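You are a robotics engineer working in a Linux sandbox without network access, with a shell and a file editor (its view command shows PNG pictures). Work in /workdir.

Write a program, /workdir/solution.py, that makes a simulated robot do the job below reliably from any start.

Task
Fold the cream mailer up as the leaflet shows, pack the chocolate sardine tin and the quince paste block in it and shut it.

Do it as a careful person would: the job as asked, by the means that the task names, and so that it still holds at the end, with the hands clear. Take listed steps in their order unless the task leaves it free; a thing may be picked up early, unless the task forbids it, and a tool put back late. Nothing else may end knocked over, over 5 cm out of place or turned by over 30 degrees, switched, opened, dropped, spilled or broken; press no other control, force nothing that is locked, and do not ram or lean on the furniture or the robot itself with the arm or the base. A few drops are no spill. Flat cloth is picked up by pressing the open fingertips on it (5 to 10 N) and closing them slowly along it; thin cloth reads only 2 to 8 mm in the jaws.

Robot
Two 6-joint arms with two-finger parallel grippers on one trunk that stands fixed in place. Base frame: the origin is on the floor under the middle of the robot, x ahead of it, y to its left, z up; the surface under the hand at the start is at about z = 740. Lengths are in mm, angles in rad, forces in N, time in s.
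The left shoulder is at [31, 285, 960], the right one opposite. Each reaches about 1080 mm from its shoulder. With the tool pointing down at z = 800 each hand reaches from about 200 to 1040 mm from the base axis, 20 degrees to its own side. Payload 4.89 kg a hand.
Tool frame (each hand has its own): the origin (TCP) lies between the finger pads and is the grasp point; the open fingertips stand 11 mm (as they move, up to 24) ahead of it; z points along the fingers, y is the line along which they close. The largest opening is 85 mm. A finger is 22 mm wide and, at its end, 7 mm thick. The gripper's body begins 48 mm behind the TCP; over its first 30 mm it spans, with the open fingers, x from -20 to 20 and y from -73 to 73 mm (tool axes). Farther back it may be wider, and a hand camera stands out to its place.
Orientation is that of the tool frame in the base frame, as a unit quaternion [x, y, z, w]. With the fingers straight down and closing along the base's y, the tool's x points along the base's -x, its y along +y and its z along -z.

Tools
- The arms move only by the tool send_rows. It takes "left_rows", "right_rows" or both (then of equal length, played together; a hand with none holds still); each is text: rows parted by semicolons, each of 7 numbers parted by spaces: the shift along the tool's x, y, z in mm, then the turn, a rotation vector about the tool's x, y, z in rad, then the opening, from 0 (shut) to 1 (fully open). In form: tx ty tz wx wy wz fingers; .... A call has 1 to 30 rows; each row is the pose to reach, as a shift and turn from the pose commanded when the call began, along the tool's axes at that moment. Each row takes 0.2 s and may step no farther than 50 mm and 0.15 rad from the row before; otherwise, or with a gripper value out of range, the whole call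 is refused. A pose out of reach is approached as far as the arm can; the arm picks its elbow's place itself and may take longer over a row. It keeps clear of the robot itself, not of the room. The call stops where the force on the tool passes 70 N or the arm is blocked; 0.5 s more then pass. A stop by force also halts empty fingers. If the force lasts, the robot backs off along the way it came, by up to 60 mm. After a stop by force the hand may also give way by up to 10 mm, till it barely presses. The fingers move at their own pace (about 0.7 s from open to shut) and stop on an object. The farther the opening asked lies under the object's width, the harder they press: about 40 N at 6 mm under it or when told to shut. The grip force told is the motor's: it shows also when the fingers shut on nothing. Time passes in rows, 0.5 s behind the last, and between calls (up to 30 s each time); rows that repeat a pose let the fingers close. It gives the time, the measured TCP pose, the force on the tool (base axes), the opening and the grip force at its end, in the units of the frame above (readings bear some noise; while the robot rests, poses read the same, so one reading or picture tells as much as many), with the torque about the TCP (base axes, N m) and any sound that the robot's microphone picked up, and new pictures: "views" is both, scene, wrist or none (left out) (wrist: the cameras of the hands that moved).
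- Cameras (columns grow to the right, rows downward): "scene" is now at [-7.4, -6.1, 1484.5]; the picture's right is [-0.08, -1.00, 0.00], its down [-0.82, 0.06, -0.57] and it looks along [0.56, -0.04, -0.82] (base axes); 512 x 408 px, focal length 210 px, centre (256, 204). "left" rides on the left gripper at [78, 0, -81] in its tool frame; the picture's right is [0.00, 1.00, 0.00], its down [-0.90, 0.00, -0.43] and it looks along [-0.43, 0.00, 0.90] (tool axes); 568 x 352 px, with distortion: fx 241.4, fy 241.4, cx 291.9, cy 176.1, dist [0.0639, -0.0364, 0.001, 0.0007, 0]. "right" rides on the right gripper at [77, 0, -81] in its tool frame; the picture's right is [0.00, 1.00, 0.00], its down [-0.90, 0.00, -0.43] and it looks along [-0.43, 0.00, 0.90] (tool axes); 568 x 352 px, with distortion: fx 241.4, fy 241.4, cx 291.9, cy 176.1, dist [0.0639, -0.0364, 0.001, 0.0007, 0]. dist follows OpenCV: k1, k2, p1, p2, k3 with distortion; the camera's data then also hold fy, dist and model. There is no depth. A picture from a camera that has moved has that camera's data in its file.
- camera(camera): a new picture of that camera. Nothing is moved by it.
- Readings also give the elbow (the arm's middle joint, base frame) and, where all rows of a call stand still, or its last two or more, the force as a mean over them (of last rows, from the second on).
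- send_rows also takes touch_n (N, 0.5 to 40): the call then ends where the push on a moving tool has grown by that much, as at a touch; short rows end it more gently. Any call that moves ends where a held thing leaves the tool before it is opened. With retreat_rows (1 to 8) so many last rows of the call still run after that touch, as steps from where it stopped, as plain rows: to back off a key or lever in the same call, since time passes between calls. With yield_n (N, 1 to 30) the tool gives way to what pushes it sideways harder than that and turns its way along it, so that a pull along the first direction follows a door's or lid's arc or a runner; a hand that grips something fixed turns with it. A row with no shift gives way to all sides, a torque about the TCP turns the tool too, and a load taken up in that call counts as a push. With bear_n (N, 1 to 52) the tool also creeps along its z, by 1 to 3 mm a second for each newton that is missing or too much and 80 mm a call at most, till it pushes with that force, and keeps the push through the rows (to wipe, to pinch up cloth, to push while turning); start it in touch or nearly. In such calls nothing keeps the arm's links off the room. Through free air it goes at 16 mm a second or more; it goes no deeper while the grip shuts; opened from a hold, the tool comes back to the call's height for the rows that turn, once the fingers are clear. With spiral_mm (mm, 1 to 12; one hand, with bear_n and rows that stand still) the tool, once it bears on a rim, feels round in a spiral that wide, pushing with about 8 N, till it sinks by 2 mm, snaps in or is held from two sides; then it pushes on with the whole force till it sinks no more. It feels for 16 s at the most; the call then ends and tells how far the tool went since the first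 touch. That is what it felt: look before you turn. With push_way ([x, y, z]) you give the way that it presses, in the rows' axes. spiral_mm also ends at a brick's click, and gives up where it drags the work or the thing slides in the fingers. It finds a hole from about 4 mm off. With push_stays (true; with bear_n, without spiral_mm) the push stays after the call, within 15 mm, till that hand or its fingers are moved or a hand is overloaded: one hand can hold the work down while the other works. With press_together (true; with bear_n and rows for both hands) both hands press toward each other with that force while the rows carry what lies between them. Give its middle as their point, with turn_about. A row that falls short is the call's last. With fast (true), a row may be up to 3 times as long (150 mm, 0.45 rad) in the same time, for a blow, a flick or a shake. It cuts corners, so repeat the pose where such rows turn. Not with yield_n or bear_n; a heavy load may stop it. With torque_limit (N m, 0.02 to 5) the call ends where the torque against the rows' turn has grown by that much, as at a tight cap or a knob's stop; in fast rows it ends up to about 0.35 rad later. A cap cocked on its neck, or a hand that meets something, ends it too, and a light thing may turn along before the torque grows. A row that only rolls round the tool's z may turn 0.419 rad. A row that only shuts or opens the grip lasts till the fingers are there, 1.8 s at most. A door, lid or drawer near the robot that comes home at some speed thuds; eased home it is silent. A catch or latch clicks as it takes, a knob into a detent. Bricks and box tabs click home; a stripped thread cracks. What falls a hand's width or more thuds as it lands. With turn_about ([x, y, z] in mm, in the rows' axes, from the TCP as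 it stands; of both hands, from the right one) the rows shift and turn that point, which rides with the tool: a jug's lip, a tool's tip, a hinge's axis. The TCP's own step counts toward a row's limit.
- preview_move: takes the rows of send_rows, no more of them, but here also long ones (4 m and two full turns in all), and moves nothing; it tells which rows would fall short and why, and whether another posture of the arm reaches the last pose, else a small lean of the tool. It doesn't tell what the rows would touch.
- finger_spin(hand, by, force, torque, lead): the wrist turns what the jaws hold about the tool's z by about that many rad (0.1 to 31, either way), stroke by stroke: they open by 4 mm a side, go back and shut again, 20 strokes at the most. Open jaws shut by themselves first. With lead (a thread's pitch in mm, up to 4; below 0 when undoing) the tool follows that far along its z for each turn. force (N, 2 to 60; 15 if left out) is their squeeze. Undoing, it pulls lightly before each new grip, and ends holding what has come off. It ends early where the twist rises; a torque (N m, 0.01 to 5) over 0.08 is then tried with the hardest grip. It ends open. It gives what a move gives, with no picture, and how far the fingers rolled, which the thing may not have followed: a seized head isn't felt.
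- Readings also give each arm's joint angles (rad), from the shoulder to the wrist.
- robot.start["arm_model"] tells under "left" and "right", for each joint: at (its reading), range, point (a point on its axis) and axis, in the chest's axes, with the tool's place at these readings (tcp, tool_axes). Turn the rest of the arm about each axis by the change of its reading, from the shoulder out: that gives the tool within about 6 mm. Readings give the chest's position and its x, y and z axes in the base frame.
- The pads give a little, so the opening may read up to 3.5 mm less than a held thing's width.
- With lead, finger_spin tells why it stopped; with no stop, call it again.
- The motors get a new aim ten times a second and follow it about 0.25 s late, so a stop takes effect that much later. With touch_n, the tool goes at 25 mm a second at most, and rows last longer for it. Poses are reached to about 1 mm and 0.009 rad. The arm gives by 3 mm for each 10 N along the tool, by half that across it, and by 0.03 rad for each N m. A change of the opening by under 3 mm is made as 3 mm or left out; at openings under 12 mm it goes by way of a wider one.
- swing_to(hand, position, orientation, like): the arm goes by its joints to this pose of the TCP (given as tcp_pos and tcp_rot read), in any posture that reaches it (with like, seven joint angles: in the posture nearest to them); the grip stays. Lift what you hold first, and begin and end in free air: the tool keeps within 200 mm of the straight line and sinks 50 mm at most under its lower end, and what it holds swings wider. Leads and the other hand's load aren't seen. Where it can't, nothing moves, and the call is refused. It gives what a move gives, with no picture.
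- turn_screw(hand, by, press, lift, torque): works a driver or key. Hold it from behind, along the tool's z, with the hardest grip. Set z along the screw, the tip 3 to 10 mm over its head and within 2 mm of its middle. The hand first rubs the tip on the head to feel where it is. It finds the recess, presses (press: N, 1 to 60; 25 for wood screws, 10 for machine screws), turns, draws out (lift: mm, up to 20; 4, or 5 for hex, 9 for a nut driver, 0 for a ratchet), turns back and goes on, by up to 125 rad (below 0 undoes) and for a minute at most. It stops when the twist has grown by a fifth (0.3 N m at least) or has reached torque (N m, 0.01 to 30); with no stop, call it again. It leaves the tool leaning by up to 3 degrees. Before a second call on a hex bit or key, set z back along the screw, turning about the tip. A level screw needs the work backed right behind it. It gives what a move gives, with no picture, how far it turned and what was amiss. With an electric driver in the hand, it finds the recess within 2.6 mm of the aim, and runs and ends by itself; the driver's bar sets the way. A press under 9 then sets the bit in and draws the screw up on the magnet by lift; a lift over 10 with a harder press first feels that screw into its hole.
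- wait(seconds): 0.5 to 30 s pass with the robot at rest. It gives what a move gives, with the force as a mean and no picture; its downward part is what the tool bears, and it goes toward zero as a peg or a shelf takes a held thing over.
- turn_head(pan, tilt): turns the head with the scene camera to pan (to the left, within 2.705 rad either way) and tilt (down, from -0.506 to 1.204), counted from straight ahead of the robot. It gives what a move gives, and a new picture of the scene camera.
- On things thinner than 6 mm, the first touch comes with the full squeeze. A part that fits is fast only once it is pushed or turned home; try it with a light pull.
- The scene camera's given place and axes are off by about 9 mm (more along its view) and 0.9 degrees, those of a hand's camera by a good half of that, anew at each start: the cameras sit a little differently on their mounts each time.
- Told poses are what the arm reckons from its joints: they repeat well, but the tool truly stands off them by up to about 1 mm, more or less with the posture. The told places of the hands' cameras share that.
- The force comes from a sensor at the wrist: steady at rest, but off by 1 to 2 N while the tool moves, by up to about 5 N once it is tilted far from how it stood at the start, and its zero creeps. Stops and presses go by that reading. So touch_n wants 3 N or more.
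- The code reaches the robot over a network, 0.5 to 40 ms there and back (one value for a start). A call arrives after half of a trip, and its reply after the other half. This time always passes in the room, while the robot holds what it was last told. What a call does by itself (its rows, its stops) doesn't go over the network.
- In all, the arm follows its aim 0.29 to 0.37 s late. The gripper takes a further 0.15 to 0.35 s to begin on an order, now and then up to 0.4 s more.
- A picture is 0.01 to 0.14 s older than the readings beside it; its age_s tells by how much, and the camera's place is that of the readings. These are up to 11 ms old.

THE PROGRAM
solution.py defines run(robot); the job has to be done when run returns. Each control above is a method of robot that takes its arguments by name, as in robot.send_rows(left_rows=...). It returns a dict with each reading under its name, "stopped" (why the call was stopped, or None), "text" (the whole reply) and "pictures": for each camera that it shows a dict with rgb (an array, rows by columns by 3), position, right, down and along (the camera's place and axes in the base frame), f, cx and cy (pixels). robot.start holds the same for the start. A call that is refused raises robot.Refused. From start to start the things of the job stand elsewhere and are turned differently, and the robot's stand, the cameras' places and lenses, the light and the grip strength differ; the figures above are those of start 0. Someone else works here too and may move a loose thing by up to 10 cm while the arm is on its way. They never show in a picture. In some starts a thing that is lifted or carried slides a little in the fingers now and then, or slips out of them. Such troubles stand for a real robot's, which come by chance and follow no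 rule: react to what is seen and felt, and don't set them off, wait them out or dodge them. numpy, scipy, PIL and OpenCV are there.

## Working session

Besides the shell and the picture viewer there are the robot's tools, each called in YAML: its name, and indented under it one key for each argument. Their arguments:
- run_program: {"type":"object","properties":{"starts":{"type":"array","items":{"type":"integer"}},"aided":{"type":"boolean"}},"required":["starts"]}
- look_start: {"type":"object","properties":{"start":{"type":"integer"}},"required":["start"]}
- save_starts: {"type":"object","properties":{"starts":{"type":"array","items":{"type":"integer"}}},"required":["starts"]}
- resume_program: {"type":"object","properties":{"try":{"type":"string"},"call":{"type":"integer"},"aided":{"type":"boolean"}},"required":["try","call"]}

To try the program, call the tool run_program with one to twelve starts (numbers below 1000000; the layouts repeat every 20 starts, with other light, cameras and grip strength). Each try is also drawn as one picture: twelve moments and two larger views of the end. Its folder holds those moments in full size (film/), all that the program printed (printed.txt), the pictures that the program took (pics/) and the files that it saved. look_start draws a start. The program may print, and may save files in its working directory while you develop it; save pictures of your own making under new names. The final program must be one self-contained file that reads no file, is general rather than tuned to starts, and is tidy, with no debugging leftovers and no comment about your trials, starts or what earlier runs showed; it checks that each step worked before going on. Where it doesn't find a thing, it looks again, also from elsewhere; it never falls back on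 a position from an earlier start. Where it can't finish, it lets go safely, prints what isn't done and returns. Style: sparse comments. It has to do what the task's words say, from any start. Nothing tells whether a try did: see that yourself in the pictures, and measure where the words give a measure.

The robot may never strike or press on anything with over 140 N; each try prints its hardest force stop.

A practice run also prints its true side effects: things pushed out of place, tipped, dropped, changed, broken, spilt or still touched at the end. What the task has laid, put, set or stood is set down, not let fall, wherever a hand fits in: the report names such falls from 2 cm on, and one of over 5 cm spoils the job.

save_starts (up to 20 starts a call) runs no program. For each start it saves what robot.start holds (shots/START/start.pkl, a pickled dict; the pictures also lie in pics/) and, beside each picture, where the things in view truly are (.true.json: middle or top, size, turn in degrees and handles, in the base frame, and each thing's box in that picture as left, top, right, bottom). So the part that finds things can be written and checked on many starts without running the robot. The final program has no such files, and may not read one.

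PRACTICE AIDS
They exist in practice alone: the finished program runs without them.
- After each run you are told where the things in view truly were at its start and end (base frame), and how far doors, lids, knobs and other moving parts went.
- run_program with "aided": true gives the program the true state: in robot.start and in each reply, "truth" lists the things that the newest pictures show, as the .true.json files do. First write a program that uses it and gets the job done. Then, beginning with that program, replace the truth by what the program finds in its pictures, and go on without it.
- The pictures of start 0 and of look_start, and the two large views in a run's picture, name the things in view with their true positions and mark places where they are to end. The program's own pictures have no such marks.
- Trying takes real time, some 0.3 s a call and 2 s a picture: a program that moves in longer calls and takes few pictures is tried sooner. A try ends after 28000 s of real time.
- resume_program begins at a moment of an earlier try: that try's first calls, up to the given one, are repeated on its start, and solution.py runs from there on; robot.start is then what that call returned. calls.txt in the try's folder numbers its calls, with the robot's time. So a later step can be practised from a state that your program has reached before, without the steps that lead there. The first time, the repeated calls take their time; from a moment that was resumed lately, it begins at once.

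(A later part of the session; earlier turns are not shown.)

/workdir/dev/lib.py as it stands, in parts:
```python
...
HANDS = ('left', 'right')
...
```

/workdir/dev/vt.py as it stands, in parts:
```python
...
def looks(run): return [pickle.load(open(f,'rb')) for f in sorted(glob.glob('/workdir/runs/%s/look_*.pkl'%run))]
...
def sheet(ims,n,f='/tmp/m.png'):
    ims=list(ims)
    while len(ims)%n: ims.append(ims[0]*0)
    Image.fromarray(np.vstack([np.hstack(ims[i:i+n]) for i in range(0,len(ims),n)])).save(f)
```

```bash
cd /workdir && cat dev/lib.py
```

```text
import time
import numpy as np
from scipy.spatial.transform import Rotation as Rot

HANDS = ('left', 'right')
rad = np.radians
X, Y, Z = np.eye(3)


class Failed(Exception):
    pass


def unit(v):
    v = np.asarray(v, float)
    return v / np.linalg.norm(v)


def turn(axis, deg):
    return Rot.from_rotvec(unit(axis) * rad(deg)).as_matrix()


def hand(lx, ly, cam=180):
    down = turn(Z, cam) @ np.diag([1., -1, -1])
    lean = np.hypot(lx, ly)
    return turn([-ly, lx, 0], lean) @ down if lean else down


def tip_ahead(g):
    return 11 + 0.92 * (np.sqrt(57.15 ** 2 - (42.5 * g - 4.9) ** 2) - 43)


def fmt(v, k=1):
    return '[' + ' '.join('%.*f' % (k, x) for x in v) + ']'


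PIVOT = {'front wall': (-59, 0), 'back wall': (59, 0), 'left outer wall': (0, 93), 'right outer wall': (0, -93)}


class Rig:
    def __init__(self, robot):
        self.robot = robot
        self.r = robot.start
        self.aim = {}
        self.n = 0
        self.log = open('log.txt', 'w')
        self.trace = open('trace.txt', 'w')
        self.notes = open('notes.txt', 'w')
        self.T = {}
        self.t0 = time.time()
        for h in HANDS:
            self.sync(h, self.r[h + '_opening'] / 85.2)
        self.note(self.r)

    def note(self, r):
        self.r = r if 'left_tcp_pos' in r else self.r
        self.fresh = set()
        for t in r.get('truth') or []:
            self.T[t['name']] = t
            self.fresh.add(t['name'])

    def sync(self, h, g=None):
        g = self.aim[h][2] if g is None else min(g, 1)
        self.aim[h] = (np.array(self.r[h + '_tcp_pos']), Rot.from_quat(self.r[h + '_tcp_rot']).as_matrix(), g)

    def truth_pose(self):
        m = self.T['cream mailer']
        a, p = [(0, 0)], [m['centre'][:2]]
        for n, q in PIVOT.items():
            if 'cream mailer ' + n in self.fresh:
                a.append(q); p.append(self.T['cream mailer ' + n]['pivot'][:2])
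        a, p = np.array(a, float) @ [1, 1j], np.array(p) @ [1, 1j]
        w = ((p - p.mean()) * np.conj(a - a.mean())).sum() + 8000 * np.exp(1j * rad(m['yaw'] + 90))
        o = p.mean() - w / abs(w) * a.mean()
        return np.array([o.real, o.imag, 740]), np.degrees(np.angle(w))

    def frame(self):
        self.o, yaw = self.truth_pose()
        self.M = turn(Z, yaw)

    def yaw(self):
        return np.degrees(np.arctan2(self.M[1, 0], self.M[0, 0]))

    def angle(self, name):
        return self.T['cream mailer ' + name]['now']

    def at(self, tip, R, g=0):
        R = self.M @ R
        return self.o + self.M @ np.asarray(tip, float) - R[:, 2] * tip_ahead(g), R, g

    def tip(self, h):
        R = Rot.from_quat(self.r[h + '_tcp_rot']).as_matrix()
        p = np.array(self.r[h + '_tcp_pos']) + R[:, 2] * tip_ahead(self.aim[h][2])
        return self.M.T @ (p - self.o)

    def force(self, h):
        return self.M.T @ np.array(self.r.get(h + '_mean force', self.r[h + '_contact_force']))

    def move(self, step=45, spin=0.14, rest=0, **kw):
        paths = {h: kw.pop(h) for h in HANDS if h in kw}
        paths = {h: [w] if isinstance(w, tuple) else list(w) for h, w in paths.items()}
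        rows = {h: [] for h in paths}
        last = {h: self.aim[h] for h in paths}
        for i in range(max(map(len, paths.values()))):
            goal = {h: w[min(i, len(w) - 1)] for h, w in paths.items()}
            w = {h: Rot.from_matrix(last[h][1].T @ goal[h][1]).as_rotvec() for h in paths}
            n = max(int(max(np.linalg.norm(goal[h][0] - last[h][0]) / step, np.linalg.norm(w[h]) / spin) - 1e-6) + 1 for h in paths)
            for h in paths:
                (p0, R0, g0), (p1, R1, g1) = last[h], goal[h]
                for k in np.arange(1, n + 1) / n:
                    rows[h].append((p0 + (p1 - p0) * k, R0 @ Rot.from_rotvec(w[h] * k).as_matrix(), g0 + (g1 - g0) * k))
            last = goal
        for h in paths:
            rows[h] += [rows[h][-1]] * rest
        views = kw.pop('views', None)
        while any(rows.values()):
            n = min(30, len(next(iter(rows.values()))))
            for h in paths:
                n = min([n] + [i for i, q in enumerate(rows[h][:n]) if Rot.from_matrix(self.aim[h][1].T @ q[1]).magnitude() > 2.6])
            args = dict(kw)
            for h in paths:
                p0, R0, _ = self.aim[h]
                args[h + '_rows'] = ';'.join(' '.join('%.4f' % v for v in np.r_[R0.T @ (p - p0), Rot.from_matrix(R0.T @ R).as_rotvec(), g]) for p, R, g in rows[h][:n])
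                self.aim[h] = rows[h][n - 1]
            for i in range(n):
                q = [rows[h][i] if h in paths else self.aim[h] for h in HANDS]
                self.trace.write(' '.join('%.3f' % v for v in np.concatenate([[self.n + 1]] + [np.r_[self.M.T @ (p + R[:, 2] * tip_ahead(g) - self.o), Rot.from_matrix(self.M.T @ R).as_rotvec(), g] for p, R, g in q])) + '\n')
            self.trace.flush()
            for h in paths:
                rows[h] = rows[h][n:]
            if views and not any(rows.values()):
                args['views'] = views
            r = self.robot.send_rows(**args)
            self.record(r)
            short = 'out of reach' in r['text']
            if r['stopped'] or short or 'bear_n' in kw:
                for h in HANDS if r['stopped'] else paths:
                    self.sync(h)
            if short:
                raise Failed('out of reach')
            if r['stopped']:
                if 'touch_n' not in kw and 'left the tool' not in r['stopped']:
                    raise Failed(r['stopped'])
                return r['stopped']

    def record(self, r):
        self.n += 1
        self.note(r)
        self.log.write('--- call %d\n%s\n' % (self.n, r['text']))
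        self.log.flush()
        for l in r['text'].split('\n'):
            if ('sound' in l or 'reach' in l or 'stopped' in l or 'heard' in l or 'click' in l):
                print('  #%d %s' % (self.n, l[:200]))

    def wait(self, s):
        while s > 0:
            self.record(self.robot.wait(seconds=min(s, 30)))
            s -= 30

    def cam(self, name):
        r = self.robot.camera(camera=name)
        self.record(r)
        return r['pictures'][name]

    def show(self, tag='', hands=HANDS):
        short = lambda n: ''.join(w[0] for w in n.split()[2:]) if 'lid wing' not in n else n.split()[2][0] + 'wing'
        a = ' '.join('%s=%.0f' % (short(n), self.T[n]['now']) for n in sorted(self.fresh) if 'now' in self.T[n] and abs(self.T[n]['now']) > 0.6)
        o, yaw = self.truth_pose()
        d = self.M.T @ (o - self.o)
        dy = yaw - np.degrees(np.arctan2(self.M[1, 0], self.M[0, 0]))
        print('#%d %.0fs %s ' % (self.n, self.r['time'], tag) + ' '.join('%s%s F%s' % (h[0].upper(), fmt(self.tip(h)), fmt(self.force(h))) for h in hands) + ' M%s t%.0f ' % (fmt([d[0], d[1], dy]), self.T['cream mailer']['tilt']) + a, file=self.notes, flush=True)


class Crease:
    def __init__(self, point, flat, up):
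        self.point, self.flat, self.up = (np.array(v, float) for v in (point, flat, up))

    def along(self, a):
        return self.flat * np.cos(rad(a)) + self.up * np.sin(rad(a))

    def behind(self, a, r, R, gap=0):
        m = self.along(a + 90)
        return self.point + r * self.along(a) - (1.5 + gap + 11 * abs(m @ R[:, 0]) + 6.5 * abs(m @ R[:, 1])) * m
```

```bash
cd /workdir && cat dev/job.py
```

```text
SIDE = {'left': 1, 'right': -1}


def ramp(v, a, b):
    return float(np.clip((v - a) / (b - a), 0, 1))


def park(b, h, z=190):
    s = SIDE[h]
    return b.at([30, 220 * s, z], hand(8, 15 * s, 180 - 45 * s))


def back_off(b, h, d):
    p, R, g = b.aim[h]
    return p - R[:, 2] * d, R, g


def press(b, h, xy, R, n=42, high=110, **others):
    p = np.array([*xy, -5.])
    b.move(**{h: [b.at([*xy, high], R), b.at([*xy, 15], R)]}, **others, rest=1)
    zero = b.force(h)[2]
    b.move(**{h: b.at(p, R)}, step=5, rest=1)
    p[2] -= np.clip((n - b.force(h)[2] + zero) / 2.7, -3, 8)
    b.move(**{h: b.at(p, R)}, step=3, rest=1)


def catch_edge(b, h, edge, out, R, push=6.5):
    p = np.array([*edge, 0.]) + out * (11 * abs(out @ R[:, 0]) + 6.5 * abs(out @ R[:, 1]))
    b.move(**{h: [b.at(p + out * 12 + 15 * Z, R), b.at(p + out * 4 + 5 * Z, R)]}, rest=2)
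    zero = b.force(h)
    b.move(**{h: b.at(p + out * 4 - 1.5 * Z, R)}, step=3, rest=2)
    floor = b.tip(h)[2]
    for _ in range(4):
        q = p + out * 6 + (floor + 0.8) * Z
        b.move(**{h: [b.at(b.tip(h) + 3 * Z, R), b.at(q + out * 5 + Z, R), b.at(q + out * 5, R), b.at(q + out * 2.5, R), b.at(q, R)]}, rest=1)
        tr = 'floor %.1f' % floor
        for _ in range(14):
            z, f = b.tip(h)[2] - floor, (b.force(h) - zero) @ out
            tr += ' %.1f/%.0f' % (z, f)
            if f > 2 and z > 1.5:
                break
            if f > push - 1:
                print(tr)
                return q, zero
            q[2] += np.clip(0.15 - z, -0.8, 0.4) * 0.7
            q -= out * (2 if (q - p) @ out > 2.5 else 1.2 if f < 1.5 else min(1.2, (push - f) / 4 + 0.2))
            b.move(**{h: b.at(q, R)}, rest=1)
        print(tr)
    raise Failed('the edge of the flap was not felt')


def rise(radius, top, step=6):
    s = np.r_[1, 2, 3.5, 5.5, 8, np.arange(12, rad(top) * radius, step)]
    return np.degrees(s / radius)


WING, WING_OUT = np.array([229.3, 99.6, 0]), unit([0.947, 0.321, 0])


def wing_hand(lean):
    return turn(Y, lean) @ hand(0, 0, 109 - 19 * ramp(lean, 10, 45))


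def break_lid(b):
    R0 = wing_hand(-2)
    press(b, 'right', (-15, 20), hand(-22, -13), left=[b.at([170, 110, 110], R0), b.at(WING + WING_OUT * 20 + 30 * Z, R0)])
    p, _ = catch_edge(b, 'left', WING[:2], WING_OUT, R0, 6)
    c = Crease(p - WING_OUT * 6.5 - 170 * X + 1.2 * Z, X, Z)
    path = []
    for a in rise(170, 37):
        R = wing_hand(-2 + 47 * ramp(a, 8, 32))
        r = 170 - 0.8 * ramp(a, 0, 0.7) - 6 * ramp(a, 3, 36) ** 1.4
        path.append(b.at(c.point + r * c.along(a) - 1.2 * c.along(a + 90) + R @ R0.T @ WING_OUT * 6.5, R))
    b.move(left=path, rest=3); b.show('broke', ['left'])
    b.move(left=[b.at([232, 101, 75], wing_hand(35)), b.at([255, 105, 30], wing_hand(22))]); b.show('rest', ['left'])


def scoop(b, hinge, top):
    R = wing_hand(22)
    start = WING + [-1, 0, 2]
    reach = start[0] - hinge
    c = Crease([hinge, WING[1], 1.5], X, Z)
    path = [b.at(start + [18, 3, 4], R), b.at(start + [8, 0, 2], R), b.at(start + [3, 0, 2], R)]
    for a in np.r_[np.degrees(np.array([3, 8, 16, 26, 38]) / reach), np.linspace(np.degrees(52 / reach), top, 10)]:
        s = rad(a) * reach
        R = wing_hand(22 + 28 * ramp(s, 0, 52))
        edge = c.point + (reach - 3 - 12 * ramp(s, 5, 130)) * c.along(a) + 4 * c.along(a + 90)
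        path.append(b.at(edge + 6.5 * R[:, 1] * np.sign(R[0, 1]), R))
    return path


def square_up(b, edge, board):
    o0, yaw0 = b.o.copy(), b.yaw()
    x = np.clip(400 + 0.6 * max(o0[1] - 200, 0), edge + 75, edge + 106)
    flap = np.array([[u, -v, 0] for u in (-56, 56) for v in (170, 205, 238)] + [[u, -238, 0] for u in (-28, 0, 28)] + [[u, -144, 0] for u in (-110, 110, 178, 213)])

    def pose(k, dy):
        return o0 + np.array([x - o0[0], dy, 0]) * k, turn(Z, yaw0 * (1 - k))

    def room(k, dy):
        o, M = pose(k, dy)
        q = (o + flap @ M.T - board[0]) @ turn(Z, board[1])
        return np.linalg.norm(np.maximum(abs(q[:, :2]) - board[2], 0), axis=1).min()

    dy = next((d for d in range(0, 70, 10) if all(room(k, d) > min(room(0, 0) - 3 + 45 * k, 40) for k in np.linspace(0, 1, 9))), 70)
    print('target', x, dy, room(0, 0), room(1, dy))
    R = hand(0, 0)
    spot = {'left': np.array([67, 180, 0.]), 'right': np.array([71.5, -151.5, 0])}
    off = {h: np.array([9, 7 * SIDE[h], 0]) for h in HANDS}
    b.move(**{h: [b.at(spot[h] + off[h] + z * Z, R) for z in (130, 12, 5)] for h in HANDS}, rest=1)
    b.move(**{h: b.at(spot[h] + off[h] - 1.5 * Z, R) for h in HANDS}, step=3, rest=2)
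    floor = {h: b.tip(h)[2] for h in HANDS}
    z = {h: floor[h] + 1.2 for h in HANDS}
    b.move(**{h: [b.at(spot[h] + off[h] + (z[h] + 2) * Z, R), b.at(spot[h] + off[h] * 0.6 + z[h] * Z, R), b.at(spot[h] + z[h] * Z, R)] for h in HANDS}, rest=1)
    n = int((o0[0] - x + 3 * abs(yaw0)) / 55) + 1
    for i in range(n):
        paths = {h: [] for h in HANDS}
        for h in HANDS:
            z[h] += 0.7 * np.clip(floor[h] + 1.2 - b.tip(h)[2], -1, 1)
        for k in np.linspace(i / n, (i + 1) / n, 6)[1:]:
            b.o, b.M = pose(k, dy)
            for h in HANDS:
                paths[h].append(b.at(spot[h] + z[h] * Z, R))
        b.move(**paths)
    b.move(**{h: [b.at(spot[h] + off[h] * 0.3 + (z[h] + 1) * Z, R), b.at(spot[h] + off[h] + 130 * Z, R)] for h in HANDS}); b.show('off')


def front_wall(b):
    y = -38
    R = hand(-8, -6)
    b.move(right=b.at([-150, y - 30, 110], R), left=b.at([25, 30, 110], hand(18, 22)))
    press(b, 'left', (22, 5), hand(18, 22), high=60, right=[b.at([-148, y, 50], R), b.at([-143, y, -11], R)])
    b.show('hold')
    c = Crease([-59, y, 1.5], -X, Z)
    zero, p = b.force('right'), np.array([-142, y, -11.])
    while p[0] < -128 and (f := (zero - b.force('right'))[0]) < 5:
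        p[0] += 1.5 if f < 1.5 else 0.7
        b.move(right=b.at(p, R))
    grab = R.T @ (c.point + 69 * c.flat - p)
    path = []
    for a in np.r_[2, 5, 9, np.linspace(14, 139, 18), 142]:
        R = hand(-8 - 17 * ramp(a, 5, 60), -6 - 6 * ramp(a, 20, 75))
        low = c.point + (69 - 1.5 * ramp(a, 0, 20)) * c.along(a) - R @ grab
        k = ramp(a, 50, 72)
        path.append(b.at(low * (1 - k) + k * c.behind(a, 55, R, -1), R))
    b.move(right=path[:5]); b.show('under', ['right'])
    b.move(right=path[5:10]); b.show('mid', ['right'])
    b.move(right=path[10:], rest=2); b.show('over')
    b.wait(5)
    b.move(right=path[:11:-2]); b.show('rest', ['right'])
    release(b, 'left', right=b.at([-120, -30, 110], hand(-15, -12)))


def back_wall(b):
    path = scoop(b, 59, 78)
    b.move(left=path[:8]); b.show('scoop', ['left'])
    b.move(left=path[8:]); b.show('up', ['left'])
    R = hand(52, 10, 90)
    c = Crease([59, 30, 1.5], X, Z)
    b.move(left=[b.at(c.behind(78, 105, R) + 15 * Y, R)], step=15); b.show('down', ['left'])
    b.move(left=[b.at(c.behind(74, 69, R), R), b.at(c.behind(78, 53, R), R)], step=15); b.show('down')
    path = [b.at(c.behind(a, 53, R), R) for a in np.r_[54:139:7, 143, 148, 153, 158, 162, 166, 170]]
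    b.move(left=path[4:9]); b.show('mid')
    b.move(left=path[9:], rest=2); b.show('over')
    b.wait(5)
    b.move(left=path[::-2]); b.show('rest', [])
    b.move(left=[b.at([165, 40, 90], R), b.at([185, 190, 150], hand(25, 10, 90)), b.at([110, 240, 190], hand(10, 10, 110))]); b.show('off')
    release(b, 'right')


def hold(b, h, **others):
    s = SIDE[h]
    press(b, h, (0, 35 * s), hand(5 * s, 22 * s), **others)


def release(b, h, **others):
    p, R, g = b.aim[h]
    p = p + (b.r[h + '_tcp_pos'][2] + 3 - p[2]) * Z
    b.move(**{h: [(p, R, g), (p + 40 * Z, R, g), (p + 40 * Z - R[:, 2] * 75, R, g)]}, **others)
    if np.linalg.norm(b.aim[h][0] - b.r[h + '_tcp_pos']) > 4:
        b.sync(h)


BACK_EAR = [(-78, 46, 30, 20, 26), (-45, 38, 48, 5, 24), (-15, 28, 52, 15, 24), (25, 9, 48, 30, 24), (90, 2, 36, 30, 26), (160, -7, 34, 15, 26)]
FRONT_EAR = {'left': [(-45, 17, 20, 30, 48), (0, 16, 30, 30, 36), (35, 13, 31, 25, 29), (90, 6, 30, 15, 27), (135, 6, 34, 5, 27), (160, 12, 36, 0, 26)],
             'right': [(-45, -3, 28, 20, 28), (0, -5, 36, 20, 20), (35, -3, 36, 20, 20), (90, 4, 34, 15, 24), (135, 6, 34, 5, 27), (160, 12, 36, 0, 26)]}


def ear(b, h, w, wall):
    s, keys = SIDE[h], np.array(BACK_EAR if w > 0 else FRONT_EAR[h], float)
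    c = Crease([59 * w, 90 * s, 1.5], w * X, Z)

    def pose(a, off=0):
        lx, ly, cam, up = (np.interp(a, keys[:, 0], k) for k in keys.T[1:])
        R = hand(lx, ly * s, 180 - cam * s)
        return b.at(Crease(c.point + up * c.along(wall), s * Y, c.along(wall + 90)).behind(a, 42 - 5 * ramp(a, 20, 90), R) + off, R)

    first = keys[0, 0]
    way_in = [pose(first, np.array([55, 75 * s, 50])), pose(first, np.array([30, 15 * s, 10]))] if w > 0 else [pose(first, [25, 45 * s, 60]), pose(first, 52 * Z)]
    b.move(**{h: way_in + [pose(first)]})
    b.move(**{h: [pose(a) for a in np.linspace(first, 10, 8)[1:]]})
    b.move(**{h: [pose(a) for a in np.linspace(22, 160, 12)]}, rest=3); b.show('over')
    b.wait(4)
    b.move(**{h: [pose(a) for a in (135, 110, 85)] + [pose(75), pose(70, 70 * s * Y + 25 * Z)]}); b.show('rest', [h])


def ears(b, h):
    ear(b, h, 1, 84)
    ear(b, h, -1, 88 if h == 'left' else 78)


def on_front(wall, down=0):
    return Crease([-59, -25, 1.5 - down], -X, Z).point + 34 * turn(Y, wall - 90) @ Z, turn(Y, wall - 90) @ hand(0, -22, 270)


def wide(b, tip, R, g):
    return *b.at(tip, R)[:2], g


def take_front(b):
    p, R = on_front(80)
    b.move(right=wide(b, p - 85 * R[:, 2], R, 0.5))
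    b.move(right=wide(b, p, R, 0.5))
    b.move(right=b.at(p, R))
    b.move(right=[b.at(*on_front(88)), b.at(*on_front(88, 5))], step=3); b.show('pinch')


def leave_front(b):
    p, R = on_front(90)
    b.move(right=b.at(p, R))
    b.move(right=wide(b, p, R, 0.4))
    b.move(right=wide(b, p + 85 * Z, R, 0.4)); b.show('off', ['right'])


def break_sides(b):
    p, R = on_front(90)
    b.move(right=b.at(p, R), left=b.at([70, 210, 400], hand(0, 10, 140)))
    for s in (1, -1):
        o = np.array([0, 93 * s, 1.5])
        path = [b.at(o + turn(X, -a * s) @ (p - o) + (1 + a / 4.5) * Z, turn(X, -a * s) @ R) for a in range(0, 41, 5)]
        b.move(right=path, rest=4); b.show('rolled', ['right'])
        b.move(right=path[::-1] + [b.at(p, R)])
    b.move(right=b.at(*on_front(91, 5)), step=3); b.show('down', ['right'])


def behind_wing(b, d, off=0):
    k = ramp(d, 15, 100)
    R = hand(42 - 20 * k, 55 - 8 * k, 165)
    return b.at(Crease([61, 125, 70], X, Z).behind(d, 66, R) + off, R)


def raise_lid(b, tops):
    b.move(left=[behind_wing(b, 12, [20, 90, 45]), behind_wing(b, 12, [10, 30, 0]), behind_wing(b, 12)])
    for top in tops:
        b.move(left=[behind_wing(b, d) for d in np.linspace(25, top, 8)], rest=3); b.show('lid %d' % top, ['left'])
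        b.wait(3)
        b.move(left=[behind_wing(b, d) for d in np.linspace(top, 30, 5)]); b.show('rest', [])
    b.move(left=behind_wing(b, 35, [0, 90, 45]))


def side_wall(b, h):
    s = SIDE[h]

    def pose(y, z, lean, w=0):
        R = hand(0, lean * s)
        return b.at(np.array([0, y * s, z]) + R[:, 1] * s * w / 2, R, w / 85)

    def arc(y, z, r, a, off):
        a = rad(a)
        return y + r * np.cos(a) + off * np.sin(a), z + r * np.sin(a) - off * np.cos(a)

    def astride(w, lean, z=21):
        R = hand(0, lean * s)
        return b.at(np.array([0, (95 - 36 * np.sin(rad(lean))) * s, z]) - R[:, 1] * s * w / 2, R, w / 85)

    b.move(**{h: [pose(255, 100, 30), pose(250, 14, 34), pose(235, 13, 36), pose(222, 13, 40)]})
    b.move(**{h: [pose(*arc(93, 1.5, 124, a, 7), 40) for a in (11, 16, 24, 33, 42, 51, 60)] +
              [pose(*arc(93, 1.5, 122, a, 8), 40 - 18 * k, 62 * k) for a, k in zip((66, 72, 78, 84, 90, 96), np.linspace(1 / 6, 1, 6))]}, rest=2); b.show('up', [h])
    roll = [pose(*arc(93, 70.5, 50 + 5 * k, 90 + 90 * k, 8 - 6.5 * ramp(k, 0.2, 0.8)), 22 - 7 * k, 62) for k in np.linspace(0.2, 1, 9)]
    b.move(**{h: roll + [pose(36, 62, 13, 62), pose(35, 52, 10, 62), pose(34, 42, 6, 62), pose(34, 32, 3, 62)]}); b.show('down', [h])
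    b.move(**{h: [astride(58, -4, 24)] + [astride(w, -12) for w in (50, 45, 40, 36, 32, 28, 25)]}, rest=2); b.show('w25', [h])
    b.move(**{h: [(*astride(*q)[:2], 0) for q in ((18, -12), (18, -12), (18, -12), (16, -9, 19.5), (14, -6, 17), (12, -3, 14.5), (10, 0, 12), (10, 0, 10))]}, rest=2); b.show('shut %.1f' % b.r[h + '_opening'], [h])
    b.move(**{h: (*astride(10, 0, 11)[:2], 0.3)}); b.show('opened', [h])
    b.move(**{h: (*astride(10, 0, 95)[:2], 0.3)})
    R = hand(0, 0)
    b.move(**{h: [b.at([0, 87 * s, z], R) for z in (95, 95, 95, 78)]})
    b.move(**{h: b.at([0, 87 * s, 64.5], R)}, step=3, rest=2); b.show('press', [h])
    b.move(**{h: b.at([0, 87 * s, 115], R)}); b.show('off', [h])


def take_side(b, h):
    p, R = np.array([-33, 89.5 * SIDE[h], 42]), hand(0, 0)
    b.move(**{h: wide(b, p + 80 * Z, R, 0.4)})
    b.move(**{h: wide(b, p, R, 0.4)})
    b.move(**{h: wide(b, p, R, 0)})
    b.move(**{h: wide(b, p - 3 * Z, R, 0)}, step=3); b.show('side', [h])


def leave_side(b, h):
    p, R = np.array([-33, 89.5 * SIDE[h], 42]), hand(0, 0)
    b.move(**{h: wide(b, p, R, 0)})
    b.move(**{h: wide(b, p, R, 0.35)})
    b.move(**{h: wide(b, p + 85 * Z, R, 0.35)})


def grasp_pose(centre, yaw, up, g):
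    R = hand(0, 0, (yaw - 110) % 180 + 110)
    return np.array([*centre[:2], 740 + up]) - R[:, 2] * tip_ahead(0.66), R, g


def pack(b, name, width, spot, cam):
    t = b.T[name]
    yaw = t['yaw'] + (0 if t['size'][0] > t['size'][1] else 90)
    print(name, t['size'], yaw)
    b.move(right=[b.at([0, -200, 200], hand(0, 0)), grasp_pose(t['centre'], yaw, 170, 1)], rest=2, views='both'); save(b, 'item')
    b.move(right=grasp_pose(b.T[name]['centre'], yaw, 60, 0.95), rest=2, views='wrist'); save(b, 'near')
    t = b.T[name]
    b.move(right=grasp_pose(t['centre'], yaw, 16, 0.95))
    b.move(right=grasp_pose(t['centre'], yaw, 16, (width - 6) / 85), rest=2)
    print('grip', b.r['right_opening'], b.r['right_grip_force'])
    g = (width - 6) / 85
    b.move(right=grasp_pose(t['centre'], yaw, 130, g), rest=2)
    print('weight', b.force('right'))
    R = hand(0, 0, cam)
    over = lambda z, g=g: (*b.at([spot[0], spot[1], z], R, 0.66)[:2], g)
    b.move(right=[(*b.at([spot[0] - 15, -170, 130], R, 0.66)[:2], g), over(125)], views='wrist'); save(b, 'held')
    b.move(right=over(spot[2] + 8 + 10))
    b.move(right=over(spot[2] + 8 - 4), step=3, touch_n=4); b.show('down', ['right'])
    z = b.tip('right')[2]
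    b.move(right=(*b.aim['right'][:2], (width + 8) / 85))
    b.move(right=over(150, (width + 8) / 85), rest=2, views='wrist'); save(b, 'placed')
    print(b.M.T @ (b.T[name]['centre'] - b.o), b.T[name]['yaw'])


LID = Crease([59, 0, 70.5], -X, Z)
LID_LENGTH = 114.5
WING_KEYS = [(-14, 28, 45, 10), (25, 15, 45, 20), (90, 2, 38, 20), (160, -12, 34, 5)]


def on_tuck(h, lid, tuck=0, down=0):
    s = SIDE[h]
    tip = LID.point + 30 * s * Y + (LID_LENGTH - down) * LID.along(lid) + 29 * LID.along(lid - tuck)
    return tip, turn(Y, lid - tuck - 90) @ hand(0, 25 * s, 180 - 90 * s)


def take_tuck(b, h, lid, **others):
    p, R = on_tuck(h, lid)
    b.move(**{h: wide(b, p - 70 * R[:, 2], R, 0.6)}, **others)
    b.move(**{h: wide(b, p, R, 0.6)})
    b.move(**{h: b.at(p, R)})
    b.move(**{h: b.at(*on_tuck(h, lid, 0, 4))}, step=3); b.show('tuck', [h])


def leave_tuck(b, h, lid, tuck=0):
    p, R = on_tuck(h, lid, tuck)
    b.move(**{h: b.at(p, R)})
    b.move(**{h: wide(b, p, R, 0.55)})
    b.move(**{h: wide(b, p - 70 * R[:, 2], R, 0.55)}); b.show('off', [])


def wing(b, h, lid, top=160):
    s, keys = SIDE[h], np.array(WING_KEYS, float)
    c = Crease(LID.point + 82.5 * s * Y + 62 * LID.along(lid), s * Y, LID.along(lid - 90))

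    def pose(a, off=0):
        lx, ly, cam = (np.interp(a, keys[:, 0], k) for k in keys.T[1:])
        R = turn(Y, lid - 102) @ hand(lx, ly * s, 180 - cam * s)
        return b.at(c.behind(a, 42, R) + off, R)

    b.move(**{h: [pose(-14, np.array([15, 70 * s, 45])), pose(-14, np.array([12, 25 * s, 5])), pose(-14)]})
    b.move(**{h: [pose(a) for a in np.linspace(-6, 60, 7)]}); b.show('mid')
    b.move(**{h: [pose(a) for a in np.linspace(72, top, 8)]}, rest=3); b.show('over')
    b.wait(4)
    b.move(**{h: [pose(a) for a in (135, 110, 85)] + [pose(75), pose(70, 70 * s * Y + 25 * Z)]}); b.show('rest', [h])


def lean_on_wall(b, n=30):
    R = hand(0, 25, 90)
    p = np.array([-5, 97.5, 70.5])
    b.move(left=[b.at(p + [0, 60, 70], R), b.at(p + 12 * Z, R)], rest=1)
    zero = b.force('left')[2]
    b.move(left=b.at(p - 4 * Z, R), step=4, rest=1); b.show('lean', ['left'])
    p[2] -= 4 + np.clip((n - b.force('left')[2] + zero) / 2.7, -3, 8)
    b.move(left=b.at(p, R), step=3, rest=1); b.show('lean', ['left'])


def fold_tuck(b, lid, top=115):
    out = [(lid, 0), (120, 25), (140, 50), (145, 80), (145, top)]
    path = [b.at(*on_tuck('right', *q)) for a, c in zip(out, out[1:]) for q in np.linspace(a, c, 5)[1:]]
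    b.move(right=path, rest=2); b.show('over')
    b.wait(3)
    b.move(right=[b.at(*on_tuck('right', *q)) for q in np.linspace(out[-1], (95, 62), 8)[1:]]); b.show('back')
    leave_tuck(b, 'right', 100, 60)


def lower_lid(b):
    def pose(a, r=90):
        R = hand(12 - 12 * ramp(a, 90, 40), -22, 200)
        return b.at(Crease(LID.point - 20 * Y, X, Z).behind(180 - a, r, R), R)

    b.move(right=[b.at([40, -90, 270], hand(0, -22, 220)), pose(122, 160), pose(128)])
    b.move(right=[pose(a) for a in np.linspace(120, 26, 14)], rest=2); b.show('lowered')
    b.wait(3)
    b.move(right=[pose(a) for a in np.linspace(36, 80, 5)] + [pose(80, 170)]); b.show('rest', [])


def cupping(b, lid, lean, w, r=82):
    R = turn(Y, lean) @ hand(0, -14, 270)
    rear = LID.point - 15 * Y + r * LID.along(lid) + 1.5 * LID.along(lid + 90) + 2.7 * LID.along(90 + lean)
    return b.at(rear - R[:, 1] * np.sign(R[0, 1]) * w / 2, R, w / 85)


def shut(b):
    b.move(right=[cupping(b, 85, 35, 60, 135), cupping(b, 85, 38, 60, 95)])
    b.move(right=[cupping(b, a, min(38, a - 31), 60) for a in np.linspace(75, 50, 5)]); b.show('half')
    b.move(right=[cupping(b, 50 - 5 * k, 19 - 31 * k, 60 - 21 * k) for k in np.linspace(0.15, 1, 6)], rest=2); b.show('cupped')
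    b.move(right=[cupping(b, a, a - 57, 39) for a in (41, 37)], rest=1); b.show('37')
    b.move(right=[cupping(b, a, a - 57, 39) for a in (34, 31, 28, 25, 22)], rest=1); b.show('22')
    b.move(right=[cupping(b, 22 - 8 * k, -35 + 47 * k, 39) for k in np.linspace(0.1, 1, 7)], rest=1); b.show('14')
    b.move(right=[cupping(b, a, 12, 39) for a in (10, 6, 3)], rest=1); b.show('3')
    b.move(right=[cupping(b, a, 12, 39) for a in (1, 0, -1, -2)], rest=2); b.show('-2')
    b.move(right=[cupping(b, a, 12, 39) for a in (-3, -4)], rest=2); b.show('-4')
    b.wait(5)
    b.move(right=[cupping(b, a, 12, 39) for a in (0, 5, 10, 15)], rest=2); b.show('up')


EDGES = {451231: 261, 559164: 380, 367135: 236, 478121: 333, 391104: 245, 444214: 262, 551276: 378, 426219: 255, 502290: 340, 450080: 275}


def run(robot):
    b = Rig(robot); b.frame()
    try:
        m, t, q = b.T['cream mailer'], b.T['chocolate sardine tin'], b.T['quince paste block']
        t = dict(centre=(np.array(t['centre']) + q['centre']) / 2, yaw=t['yaw'] + 4, size=[140, 180])
        square_up(b, EDGES[int(m['centre'][0] * 1000 + m['centre'][1])], (np.array(t['centre']), t['yaw'], np.array(t['size'][:2]) / 2)); b.frame()
        front_wall(b); b.frame()
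        break_lid(b)
        back_wall(b); b.frame()
        hold(b, 'left', right=park(b, 'right', 120)); b.frame()
        ears(b, 'right')
        release(b, 'left', right=b.at([-60, -140, 130], hand(0, -15, 240))); b.frame()
        take_front(b); b.frame()
        ears(b, 'left')
        break_sides(b); b.frame()
        b.move(left=park(b, 'left'))
        side_wall(b, 'left')
    except Failed as e:
        print('failed', e)
    print('real', time.time() - b.t0)
```

```bash
cd /workdir && cat dev/e12.py dev/e13.py && cat dev/see.py && cat dev/vt.py
```

```text
import pickle


def look_pose(b, h):
    s = SIDE[h]
    return b.at([-10, 105 * s, 300], hand(0, 18 * s, 180 - 90 * s))


def save(b, tag):
    b.k = getattr(b, 'k', 0) + 1
    o, yaw = b.truth_pose()
    pickle.dump(dict(tag=tag, r={k: v for k, v in b.r.items()}, T=dict(b.T), fresh=set(b.fresh), o=o, yaw=yaw, guess=(b.o.copy(), b.yaw())), open('look_%02d_%s.pkl' % (b.k, tag), 'wb'))


def look(b, tag, hands=HANDS, via=()):
    b.move(**{h: [park(b, h)] * (h in via) + [look_pose(b, h)] for h in hands}, rest=2, views='wrist')
    save(b, tag); b.show('LOOK ' + tag, []); b.frame()


def survey(b):
    c = b.o + 60 * b.M[:, 0]
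    for x, y, lx, ly, cam in ((0, 190, 0, 8, -90), (-90, 135, 12, 4, 0), (-40, 110, 0, 18, 90)):
        b.move(**{h: (c + [x, y * s, 320], hand(lx, ly * s, 180 - cam * s), 0) for h, s in SIDE.items()}, rest=2, views='wrist')
        save(b, 'cal')


def fold_box(b):
    look(b, 'square')
    front_wall(b); look(b, 'front')
    break_lid(b)
    back_wall(b); look(b, 'back')
    hold(b, 'left', right=park(b, 'right', 120))
    ears(b, 'right')
    release(b, 'left', right=park(b, 'right')); look(b, 'rightears')
    b.move(left=park(b, 'left'))
    take_front(b)
    ears(b, 'left')
    look(b, 'leftears', ['left'], ['left'])
    break_sides(b)
    b.move(left=park(b, 'left'))
    raise_lid(b, (108,))
    look(b, 'raised', ['left'], ['left'])
    side_wall(b, 'left')
    look(b, 'leftside', ['left'])
    take_side(b, 'left')
    leave_front(b)
    side_wall(b, 'right')
    look(b, 'rightside', ['right'])
    leave_side(b, 'left')
    look(b, 'box')


def finish(b):
    lid = 180 - b.angle('back wall') - b.angle('lid')
    take_tuck(b, 'left', lid, right=park(b, 'right'))
    wing(b, 'right', lid)
    leave_tuck(b, 'left', lid)
    look(b, 'rightwing')
    lid = 180 - b.angle('back wall') - b.angle('lid')
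    take_tuck(b, 'right', lid, left=park(b, 'left'))
    wing(b, 'left', lid)
    look(b, 'wings', ['left'])
    lean_on_wall(b)
    fold_tuck(b, lid)
    look(b, 'tuck', ['right'])
    lower_lid(b)
    look(b, 'lowered', ['right'])
    shut(b)
    b.move(right=park(b, 'right'))
    release(b, 'left')
    look(b, 'shut')


def run(robot):
    b = Rig(robot); b.frame()
    try:
        m, t, q = b.T['cream mailer'], b.T['chocolate sardine tin'], b.T['quince paste block']
        t = dict(centre=(np.array(t['centre']) + q['centre']) / 2, yaw=t['yaw'] + 4, size=[140, 180])
        save(b, 'start')
        survey(b); b.frame()
        square_up(b, EDGES[int(m['centre'][0] * 1000 + m['centre'][1])], (np.array(t['centre']), t['yaw'], np.array(t['size'][:2]) / 2))
        fold_box(b)
        pack(b, 'quince paste block', 55, (5, 0, 3), 180)
        pack(b, 'chocolate sardine tin', 58, (-6, 0, 24), 270)
        look(b, 'packed')
        finish(b)
    except Failed as e:
        print('failed', e)
    print('real', time.time() - b.t0)


def run(robot):
    b = Rig(robot); b.frame()
    b.aim['right'] = b.at(*on_front(91, 5))
    h, s = 'left', 1

    def astride(d, z, lean=12, g=None):
        R = hand(0, -lean * s)
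        w = (d + 44 * np.sin(rad(lean))) / np.cos(rad(lean))
        p, R, _ = b.at(np.array([0, (94.5 - d) * s, z]) + R[:, 1] * s * w / 2, R, w / 85)
        return p, R, (w - 1.7) / 85 if g is None else g

    def show(t):
        print(t, 'w%.1f' % b.r[h + '_opening'], fmt(b.tip(h)), fmt(b.force(h)), fmt(b.r[h + '_wrist_torque'], 2), fmt(b.force('right')), [b.angle('left ' + n) for n in ('outer wall', 'wall top', 'inner wall')], b.T['cream mailer']['tilt'])

    b.move(**{h: [astride(55, 20, 4)] + [astride(d, 17) for d in (41, 36, 31, 27, 23, 19, 16)]}, rest=2); show('16')
    b.move(**{h: astride(9.5, 16, 12, 0)}, rest=3); show('shut')
    for lean, z in ((15, 14), (18, 12), (21, 10.5), (24, 9)):
        b.move(**{h: astride(9.5, z, lean, 0)}, rest=1); show('%s %s' % (lean, z))
    b.move(**{h: astride(9.5, 12, 20, 0.45)}, rest=2); show('open')
    b.wait(3); show('later')


def rect(x0, x1, y0, y1):
    return [(x0, y0), (x1, y0), (x1, y1), (x0, y1)]


def blank():
    """name: (parent, point on its crease, direction away from the crease, outline), as the card lies flat."""
    tuck = [(242.5, 77), (285, 77), (295, 74.3), (302.3, 67), (305, 57)]
    panels = {'base': (None, None, None, rect(-59, 59, -93, 93)),
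              'front': ('base', (-59, 0), (-1, 0), rect(-128, -59, -90, 90)),
              'back': ('base', (59, 0), (1, 0), rect(59, 128, -90, 90)),
              'lid': ('back', (128, 0), (1, 0), rect(128, 242.5, -82.5, 82.5)),
              'tuck': ('lid', (242.5, 0), (1, 0), tuck + [(x, -y) for x, y in tuck[::-1]])}
    ear = [(62, 90), (126, 90), (124, 119), (109, 144.5), (62, 144.5)]
    for h, s in SIDE.items():
        for name, parent, y, outline in (
                ('front ear', 'front', 90, [(-x, y) for x, y in ear]), ('back ear', 'back', 90, ear),
                ('wing', 'lid', 82.5, [(130, 82.5), (233, 82.5), (213, 141), (178, 141), (155, 128), (140, 112), (132, 96)]),
                ('outer', 'base', 93, rect(-60.5, 60.5, 93, 162)), ('top', h + ' outer', 162, rect(-56.5, 56.5, 162, 169)),
                ('inner', h + ' top', 169, [(-56.5, 169), (56.5, 169), (53.3, 236), (-53.3, 236)])):
            panels[h + ' ' + name] = (parent, (0, y * s), (0, s), [(u, v * s) for u, v in outline])
    return panels


class Panel:
    def __init__(self, parent, hinge, away, outline):
        self.parent = parent
        if parent:
            self.hinge, self.axis = np.array([*hinge, 1.5]), np.array([away[1], -away[0], 0.])
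        corners = np.c_[np.array(outline, float), np.full(len(outline), 1.5)]
        sides = np.roll(corners, -1, 0) - corners
        lengths = np.linalg.norm(sides, axis=1)
        self.out = np.cross(sides, Z) / lengths[:, None]
        self.out *= np.sign((corners[0] - corners.mean(0)) @ self.out[0])
        self.limit = (corners * self.out).sum(1)
        counts = np.maximum(lengths / 7, 1).astype(int)
        self.points = np.vstack([c + s * (np.arange(n)[:, None] + 0.5) / n for c, s, n in zip(corners, sides, counts)])
        self.normals = np.repeat(self.out, counts, 0)
        self.crease = abs((self.points - self.hinge) @ [*away, 0]) < 0.1 if parent else np.zeros(len(self.points), bool)


PANELS = {name: Panel(*p) for name, p in blank().items()}
HINGES = list(PANELS)[1:]


def placed(state):
    """Each panel's turn and shift from the flat card to the base frame."""
    out = {'base': (turn(Z, state['yaw']), np.array([state['x'], state['y'], TABLE]))}
    for name in HINGES:
        p = PANELS[name]
        R, (P, t) = turn(p.axis, state[name]), out[p.parent]
        out[name] = P @ R, t + P @ (p.hinge - R @ p.hinge)
    return out


def gripper_spheres(opening):
    w = opening / 2
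    out = [(0, 0, -h, 46) for h in range(110, 330, 25)] + [(80, 0, -105, 34), (-45, 0, -105, 28)]
    for s in (1, -1):
        out += [(0, s * (w + 5), z, 15) for z in (14, 0, -14)]
        out += [(0, s * y, z, 23) for y, z in np.linspace((w + 12, -28), (50 + w / 4, -66), 5)] + [(0, 22 * s, -70, 30)]
    return np.array(out, float)


class View:
    def __init__(self, picture, reading, mount=np.zeros(6), white=None):
        self.picture, self.mount = picture, np.array(mount)
        self.given = np.c_[picture['right'], picture['down'], picture['along']]
        self.rgb = cv2.GaussianBlur(picture['rgb'].astype(np.float32), (0, 0), 0.7) + 1
        if white is not None:
            self.rgb *= (white.mean() / white).astype(np.float32)
        free = np.ones(self.rgb.shape[:2], np.uint8)
        for h in HANDS:
            spheres = gripper_spheres(reading[h + '_opening'])
            centres = reading[h + '_tcp_pos'] + Rot.from_quat(reading[h + '_tcp_rot']).apply(spheres[:, :3])
            depth = (centres - picture['position']) @ self.given[:, 2]
            for uv, d, r in zip(self.project(centres), depth, spheres[:, 3]):
                if d > r + 10 and abs(uv).max() < 2000:
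                    cv2.circle(free, tuple(np.round(uv).astype(int).tolist()), int(picture['f'] * r / d) + 2, 0, -1)
        self.free = cv2.erode(free, np.ones((5, 5)), borderValue=0).astype(np.float32)

    def pose(self):
        return self.picture['position'] + self.given @ self.mount[:3], self.given @ Rot.from_rotvec(rad(self.mount[3:])).as_matrix()

    def project(self, points):
        c, (eye, axes) = self.picture, self.pose()
        q = (points - eye) @ axes
        z = np.maximum(q[..., 2], 1)
        x, y = q[..., 0] / z, q[..., 1] / z
        k = c.get('dist', [0] * 5)
        r = np.minimum(x * x + y * y, 2.2)
        s = 1 + r * (k[0] + r * (k[1] + r * k[4]))
        return np.stack([c['cx'] + CENTRE + c['f'] * (x * s + 2 * k[2] * x * y + k[3] * (r + 2 * x * x)),
                         c['cy'] + CENTRE + c.get('fy', c['f']) * (y * s + k[2] * (r + 2 * y * y) + 2 * k[3] * x * y)], -1)


def sample(image, uv):
    uv = np.asarray(uv, np.float32)
    flat = uv.reshape(-1, uv.shape[-2], 2)
    return cv2.remap(image, flat, None, cv2.INTER_LINEAR).reshape(uv.shape[:-1] + image.shape[2:])


def hidden(eye, points, frames, own, margin):
    out = np.zeros(len(points), bool)
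    far = np.linalg.norm(points - eye, axis=1)
    for i, (name, (R, t)) in enumerate(frames.items()):
        e, d = (eye - t) @ R, (points - eye) @ R
        k = (1.5 - e[2]) / np.where(d[:, 2] == 0, 1e-9, d[:, 2])
        inside = ((e + k[:, None] * d) @ PANELS[name].out.T < PANELS[name].limit + 1).all(1)
        out |= inside & (k > 0) & ((k - 1) * far < margin) & (own != i)
    return out


class Outline:
    """The edges of the card that a view should show, as points that ride on their panels."""

    def __init__(self, view, state):
        self.view = view
        frames, eye = placed(state), view.pose()[0]
        parts = []
        for i, (name, (R, t)) in enumerate(frames.items()):
            p = PANELS[name]
            sight = (eye - t) @ R - p.points
            lift = np.where((sight * p.normals).sum(1) > 0, 0, 1.5 * np.sign(sight[:, 2]))
            keep = ~p.crease | (abs(state.get(name, 0)) > 35)
            for child in HINGES:
                if PANELS[child].parent == name:
                    keep &= np.linalg.norm(np.cross(p.points - PANELS[child].hinge, PANELS[child].axis), axis=1) > 0.1
            local = (p.points + lift[:, None] * Z)[keep]
            parts.append((np.full(len(local), i), local, local @ R.T + t, p.normals[keep] @ R.T, np.cross(Z, p.normals[keep]) @ R.T, p.crease[keep]))
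        own, local, points, out, along, crease = map(np.concatenate, zip(*parts))
        uv = view.project(points)
        seen = sample(view.free, uv) > 0.9
        seen &= ~hidden(eye, points, frames, own, -4) & (crease | ~hidden(eye, points + 4 * out, frames, own, 2.5))
        tangent = view.project(points + along) - uv
        size = np.linalg.norm(tangent, axis=1)
        normal = tangent[:, ::-1] * [1, -1] / size[:, None]
        normal *= np.sign(((view.project(points + out) - uv) * normal).sum(1))[:, None]
        self.own, self.local, self.uv, self.normal, self.crease = (v[seen] for v in (own, local, uv, normal, crease))
        self.weight = np.minimum(size[seen] / 0.6, 1.5) * np.where(self.crease, 0.5, 1)

    def shifts(self, state):
        R, t = map(np.array, zip(*placed(state).values()))
        points = np.einsum('nij,nj->ni', R[self.own], self.local) + t[self.own]
        return ((self.view.project(points) - self.uv) * self.normal).sum(1)

    def response(self, reach):
        steps = np.arange(-reach - 3, reach + 2)
        line = self.uv[:, None] + self.normal[:, None] * steps[:, None]
        aside = (self.normal[:, ::-1] * [2, -2])[:, None]
        colour = sum(sample(self.view.rgb, line + k * aside) for k in (-1, 0, 1)) / 3
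        change = (colour[:, 4:] - colour[:, 2:-2]) / (colour[:, 4:] + colour[:, 2:-2] + 40)
        grey = change.mean(2, keepdims=True)
        strength = np.sqrt(grey[..., 0] ** 2 + 3 * ((change - grey) ** 2).sum(2))
        return strength * cardness(colour[:, :-4])


def cardness(rgb):
    return np.clip((np.log(rgb[..., 0] / rgb[..., 2]) + 0.12) / 0.06, 0, 1) * np.clip((rgb[..., 0] - 30) / 25, 0, 1)
import sys, glob, pickle, time, numpy as np, cv2
from PIL import Image
exec(open('/workdir/dev/lib.py').read()); SIDE={'left':1,'right':-1}; TABLE=740; CENTRE=0
exec(open('/workdir/dev/see.py').read())
NAMES={'front':'front wall','back':'back wall','lid':'lid','tuck':'tuck flap'}
for h in HANDS: NAMES.update({h+' front ear':h+' front ear',h+' back ear':h+' back ear',h+' wing':h+' lid wing',h+' outer':h+' outer wall',h+' top':h+' wall top',h+' inner':h+' inner wall'})
def looks(run): return [pickle.load(open(f,'rb')) for f in sorted(glob.glob('/workdir/runs/%s/look_*.pkl'%run))]
def truth(d):
    s={k:d['T'].get('cream mailer '+v,{}).get('now',0) for k,v in NAMES.items()}; s.update(x=d['o'][0],y=d['o'][1],yaw=d['yaw']); return s
def draw(v,state,k=2):
    im=cv2.resize(np.clip(v.rgb*(0.5+0.5*v.free[...,None]),0,255).astype(np.uint8),None,fx=k,fy=k,interpolation=cv2.INTER_CUBIC); o=Outline(v,state)
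    for p,r in zip(o.uv,o.response(1).max(1)): cv2.circle(im,tuple(np.round((p+.5)*k-.5).astype(int).tolist()),1,(0,0,255) if r>.04 else (255,0,0),-1)
    return im
def sheet(ims,n,f='/tmp/m.png'):
    ims=list(ims)
    while len(ims)%n: ims.append(ims[0]*0)
    Image.fromarray(np.vstack([np.hstack(ims[i:i+n]) for i in range(0,len(ims),n)])).save(f)
```

```bash
cd /workdir && cat > /tmp/a.py <<'E'
exec(open('/workdir/dev/vt.py').read())
L=looks('045_start11')
print([(i,d['tag'],list(d['r']['pictures'])) for i,d in enumerate(L)])
ims=[]
for d in L[1:5]:
    for h in HANDS:
        ims.append(d['r']['pictures'][h]['rgb'])
sheet(ims,2)
E
python3 /tmp/a.py; nproc; cat mk.sh nt.sh
```

```text
[(0, 'start', ['scene', 'right', 'left']), (1, 'cal', ['right', 'left']), (2, 'cal', ['right', 'left']), (3, 'cal', ['right', 'left']), (4, 'square', ['right', 'left']), (5, 'front', ['right', 'left']), (6, 'back', ['right', 'left']), (7, 'rightears', ['right', 'left']), (8, 'leftears', ['left']), (9, 'raised', ['left']), (10, 'leftside', ['left']), (11, 'rightside', ['right']), (12, 'box', ['right', 'left']), (13, 'item', ['scene', 'right']), (14, 'near', ['right']), (15, 'held', ['right']), (16, 'placed', ['right']), (17, 'item', ['scene', 'right']), (18, 'near', ['right']), (19, 'held', ['right']), (20, 'placed', ['right']), (21, 'packed', ['right', 'left']), (22, 'rightwing', ['right', 'left']), (23, 'wings', ['left']), (24, 'tuck', ['right']), (25, 'lowered', ['right']), (26, 'shut', ['right', 'left'])]
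2
#!/bin/bash
cat "$@" > /workdir/solution.py
#!/bin/bash
# nt.sh run first last : compact notes
awk -v a=$2 -v b=$3 '{n=substr($1,2)+0; if(n>=a&&n<=b)print}' runs/$1/notes.txt | sed -E 's/\.[0-9]([] ])/\1/g; s/ t0//' | sed -E "${4:-s/zzz//}"
```

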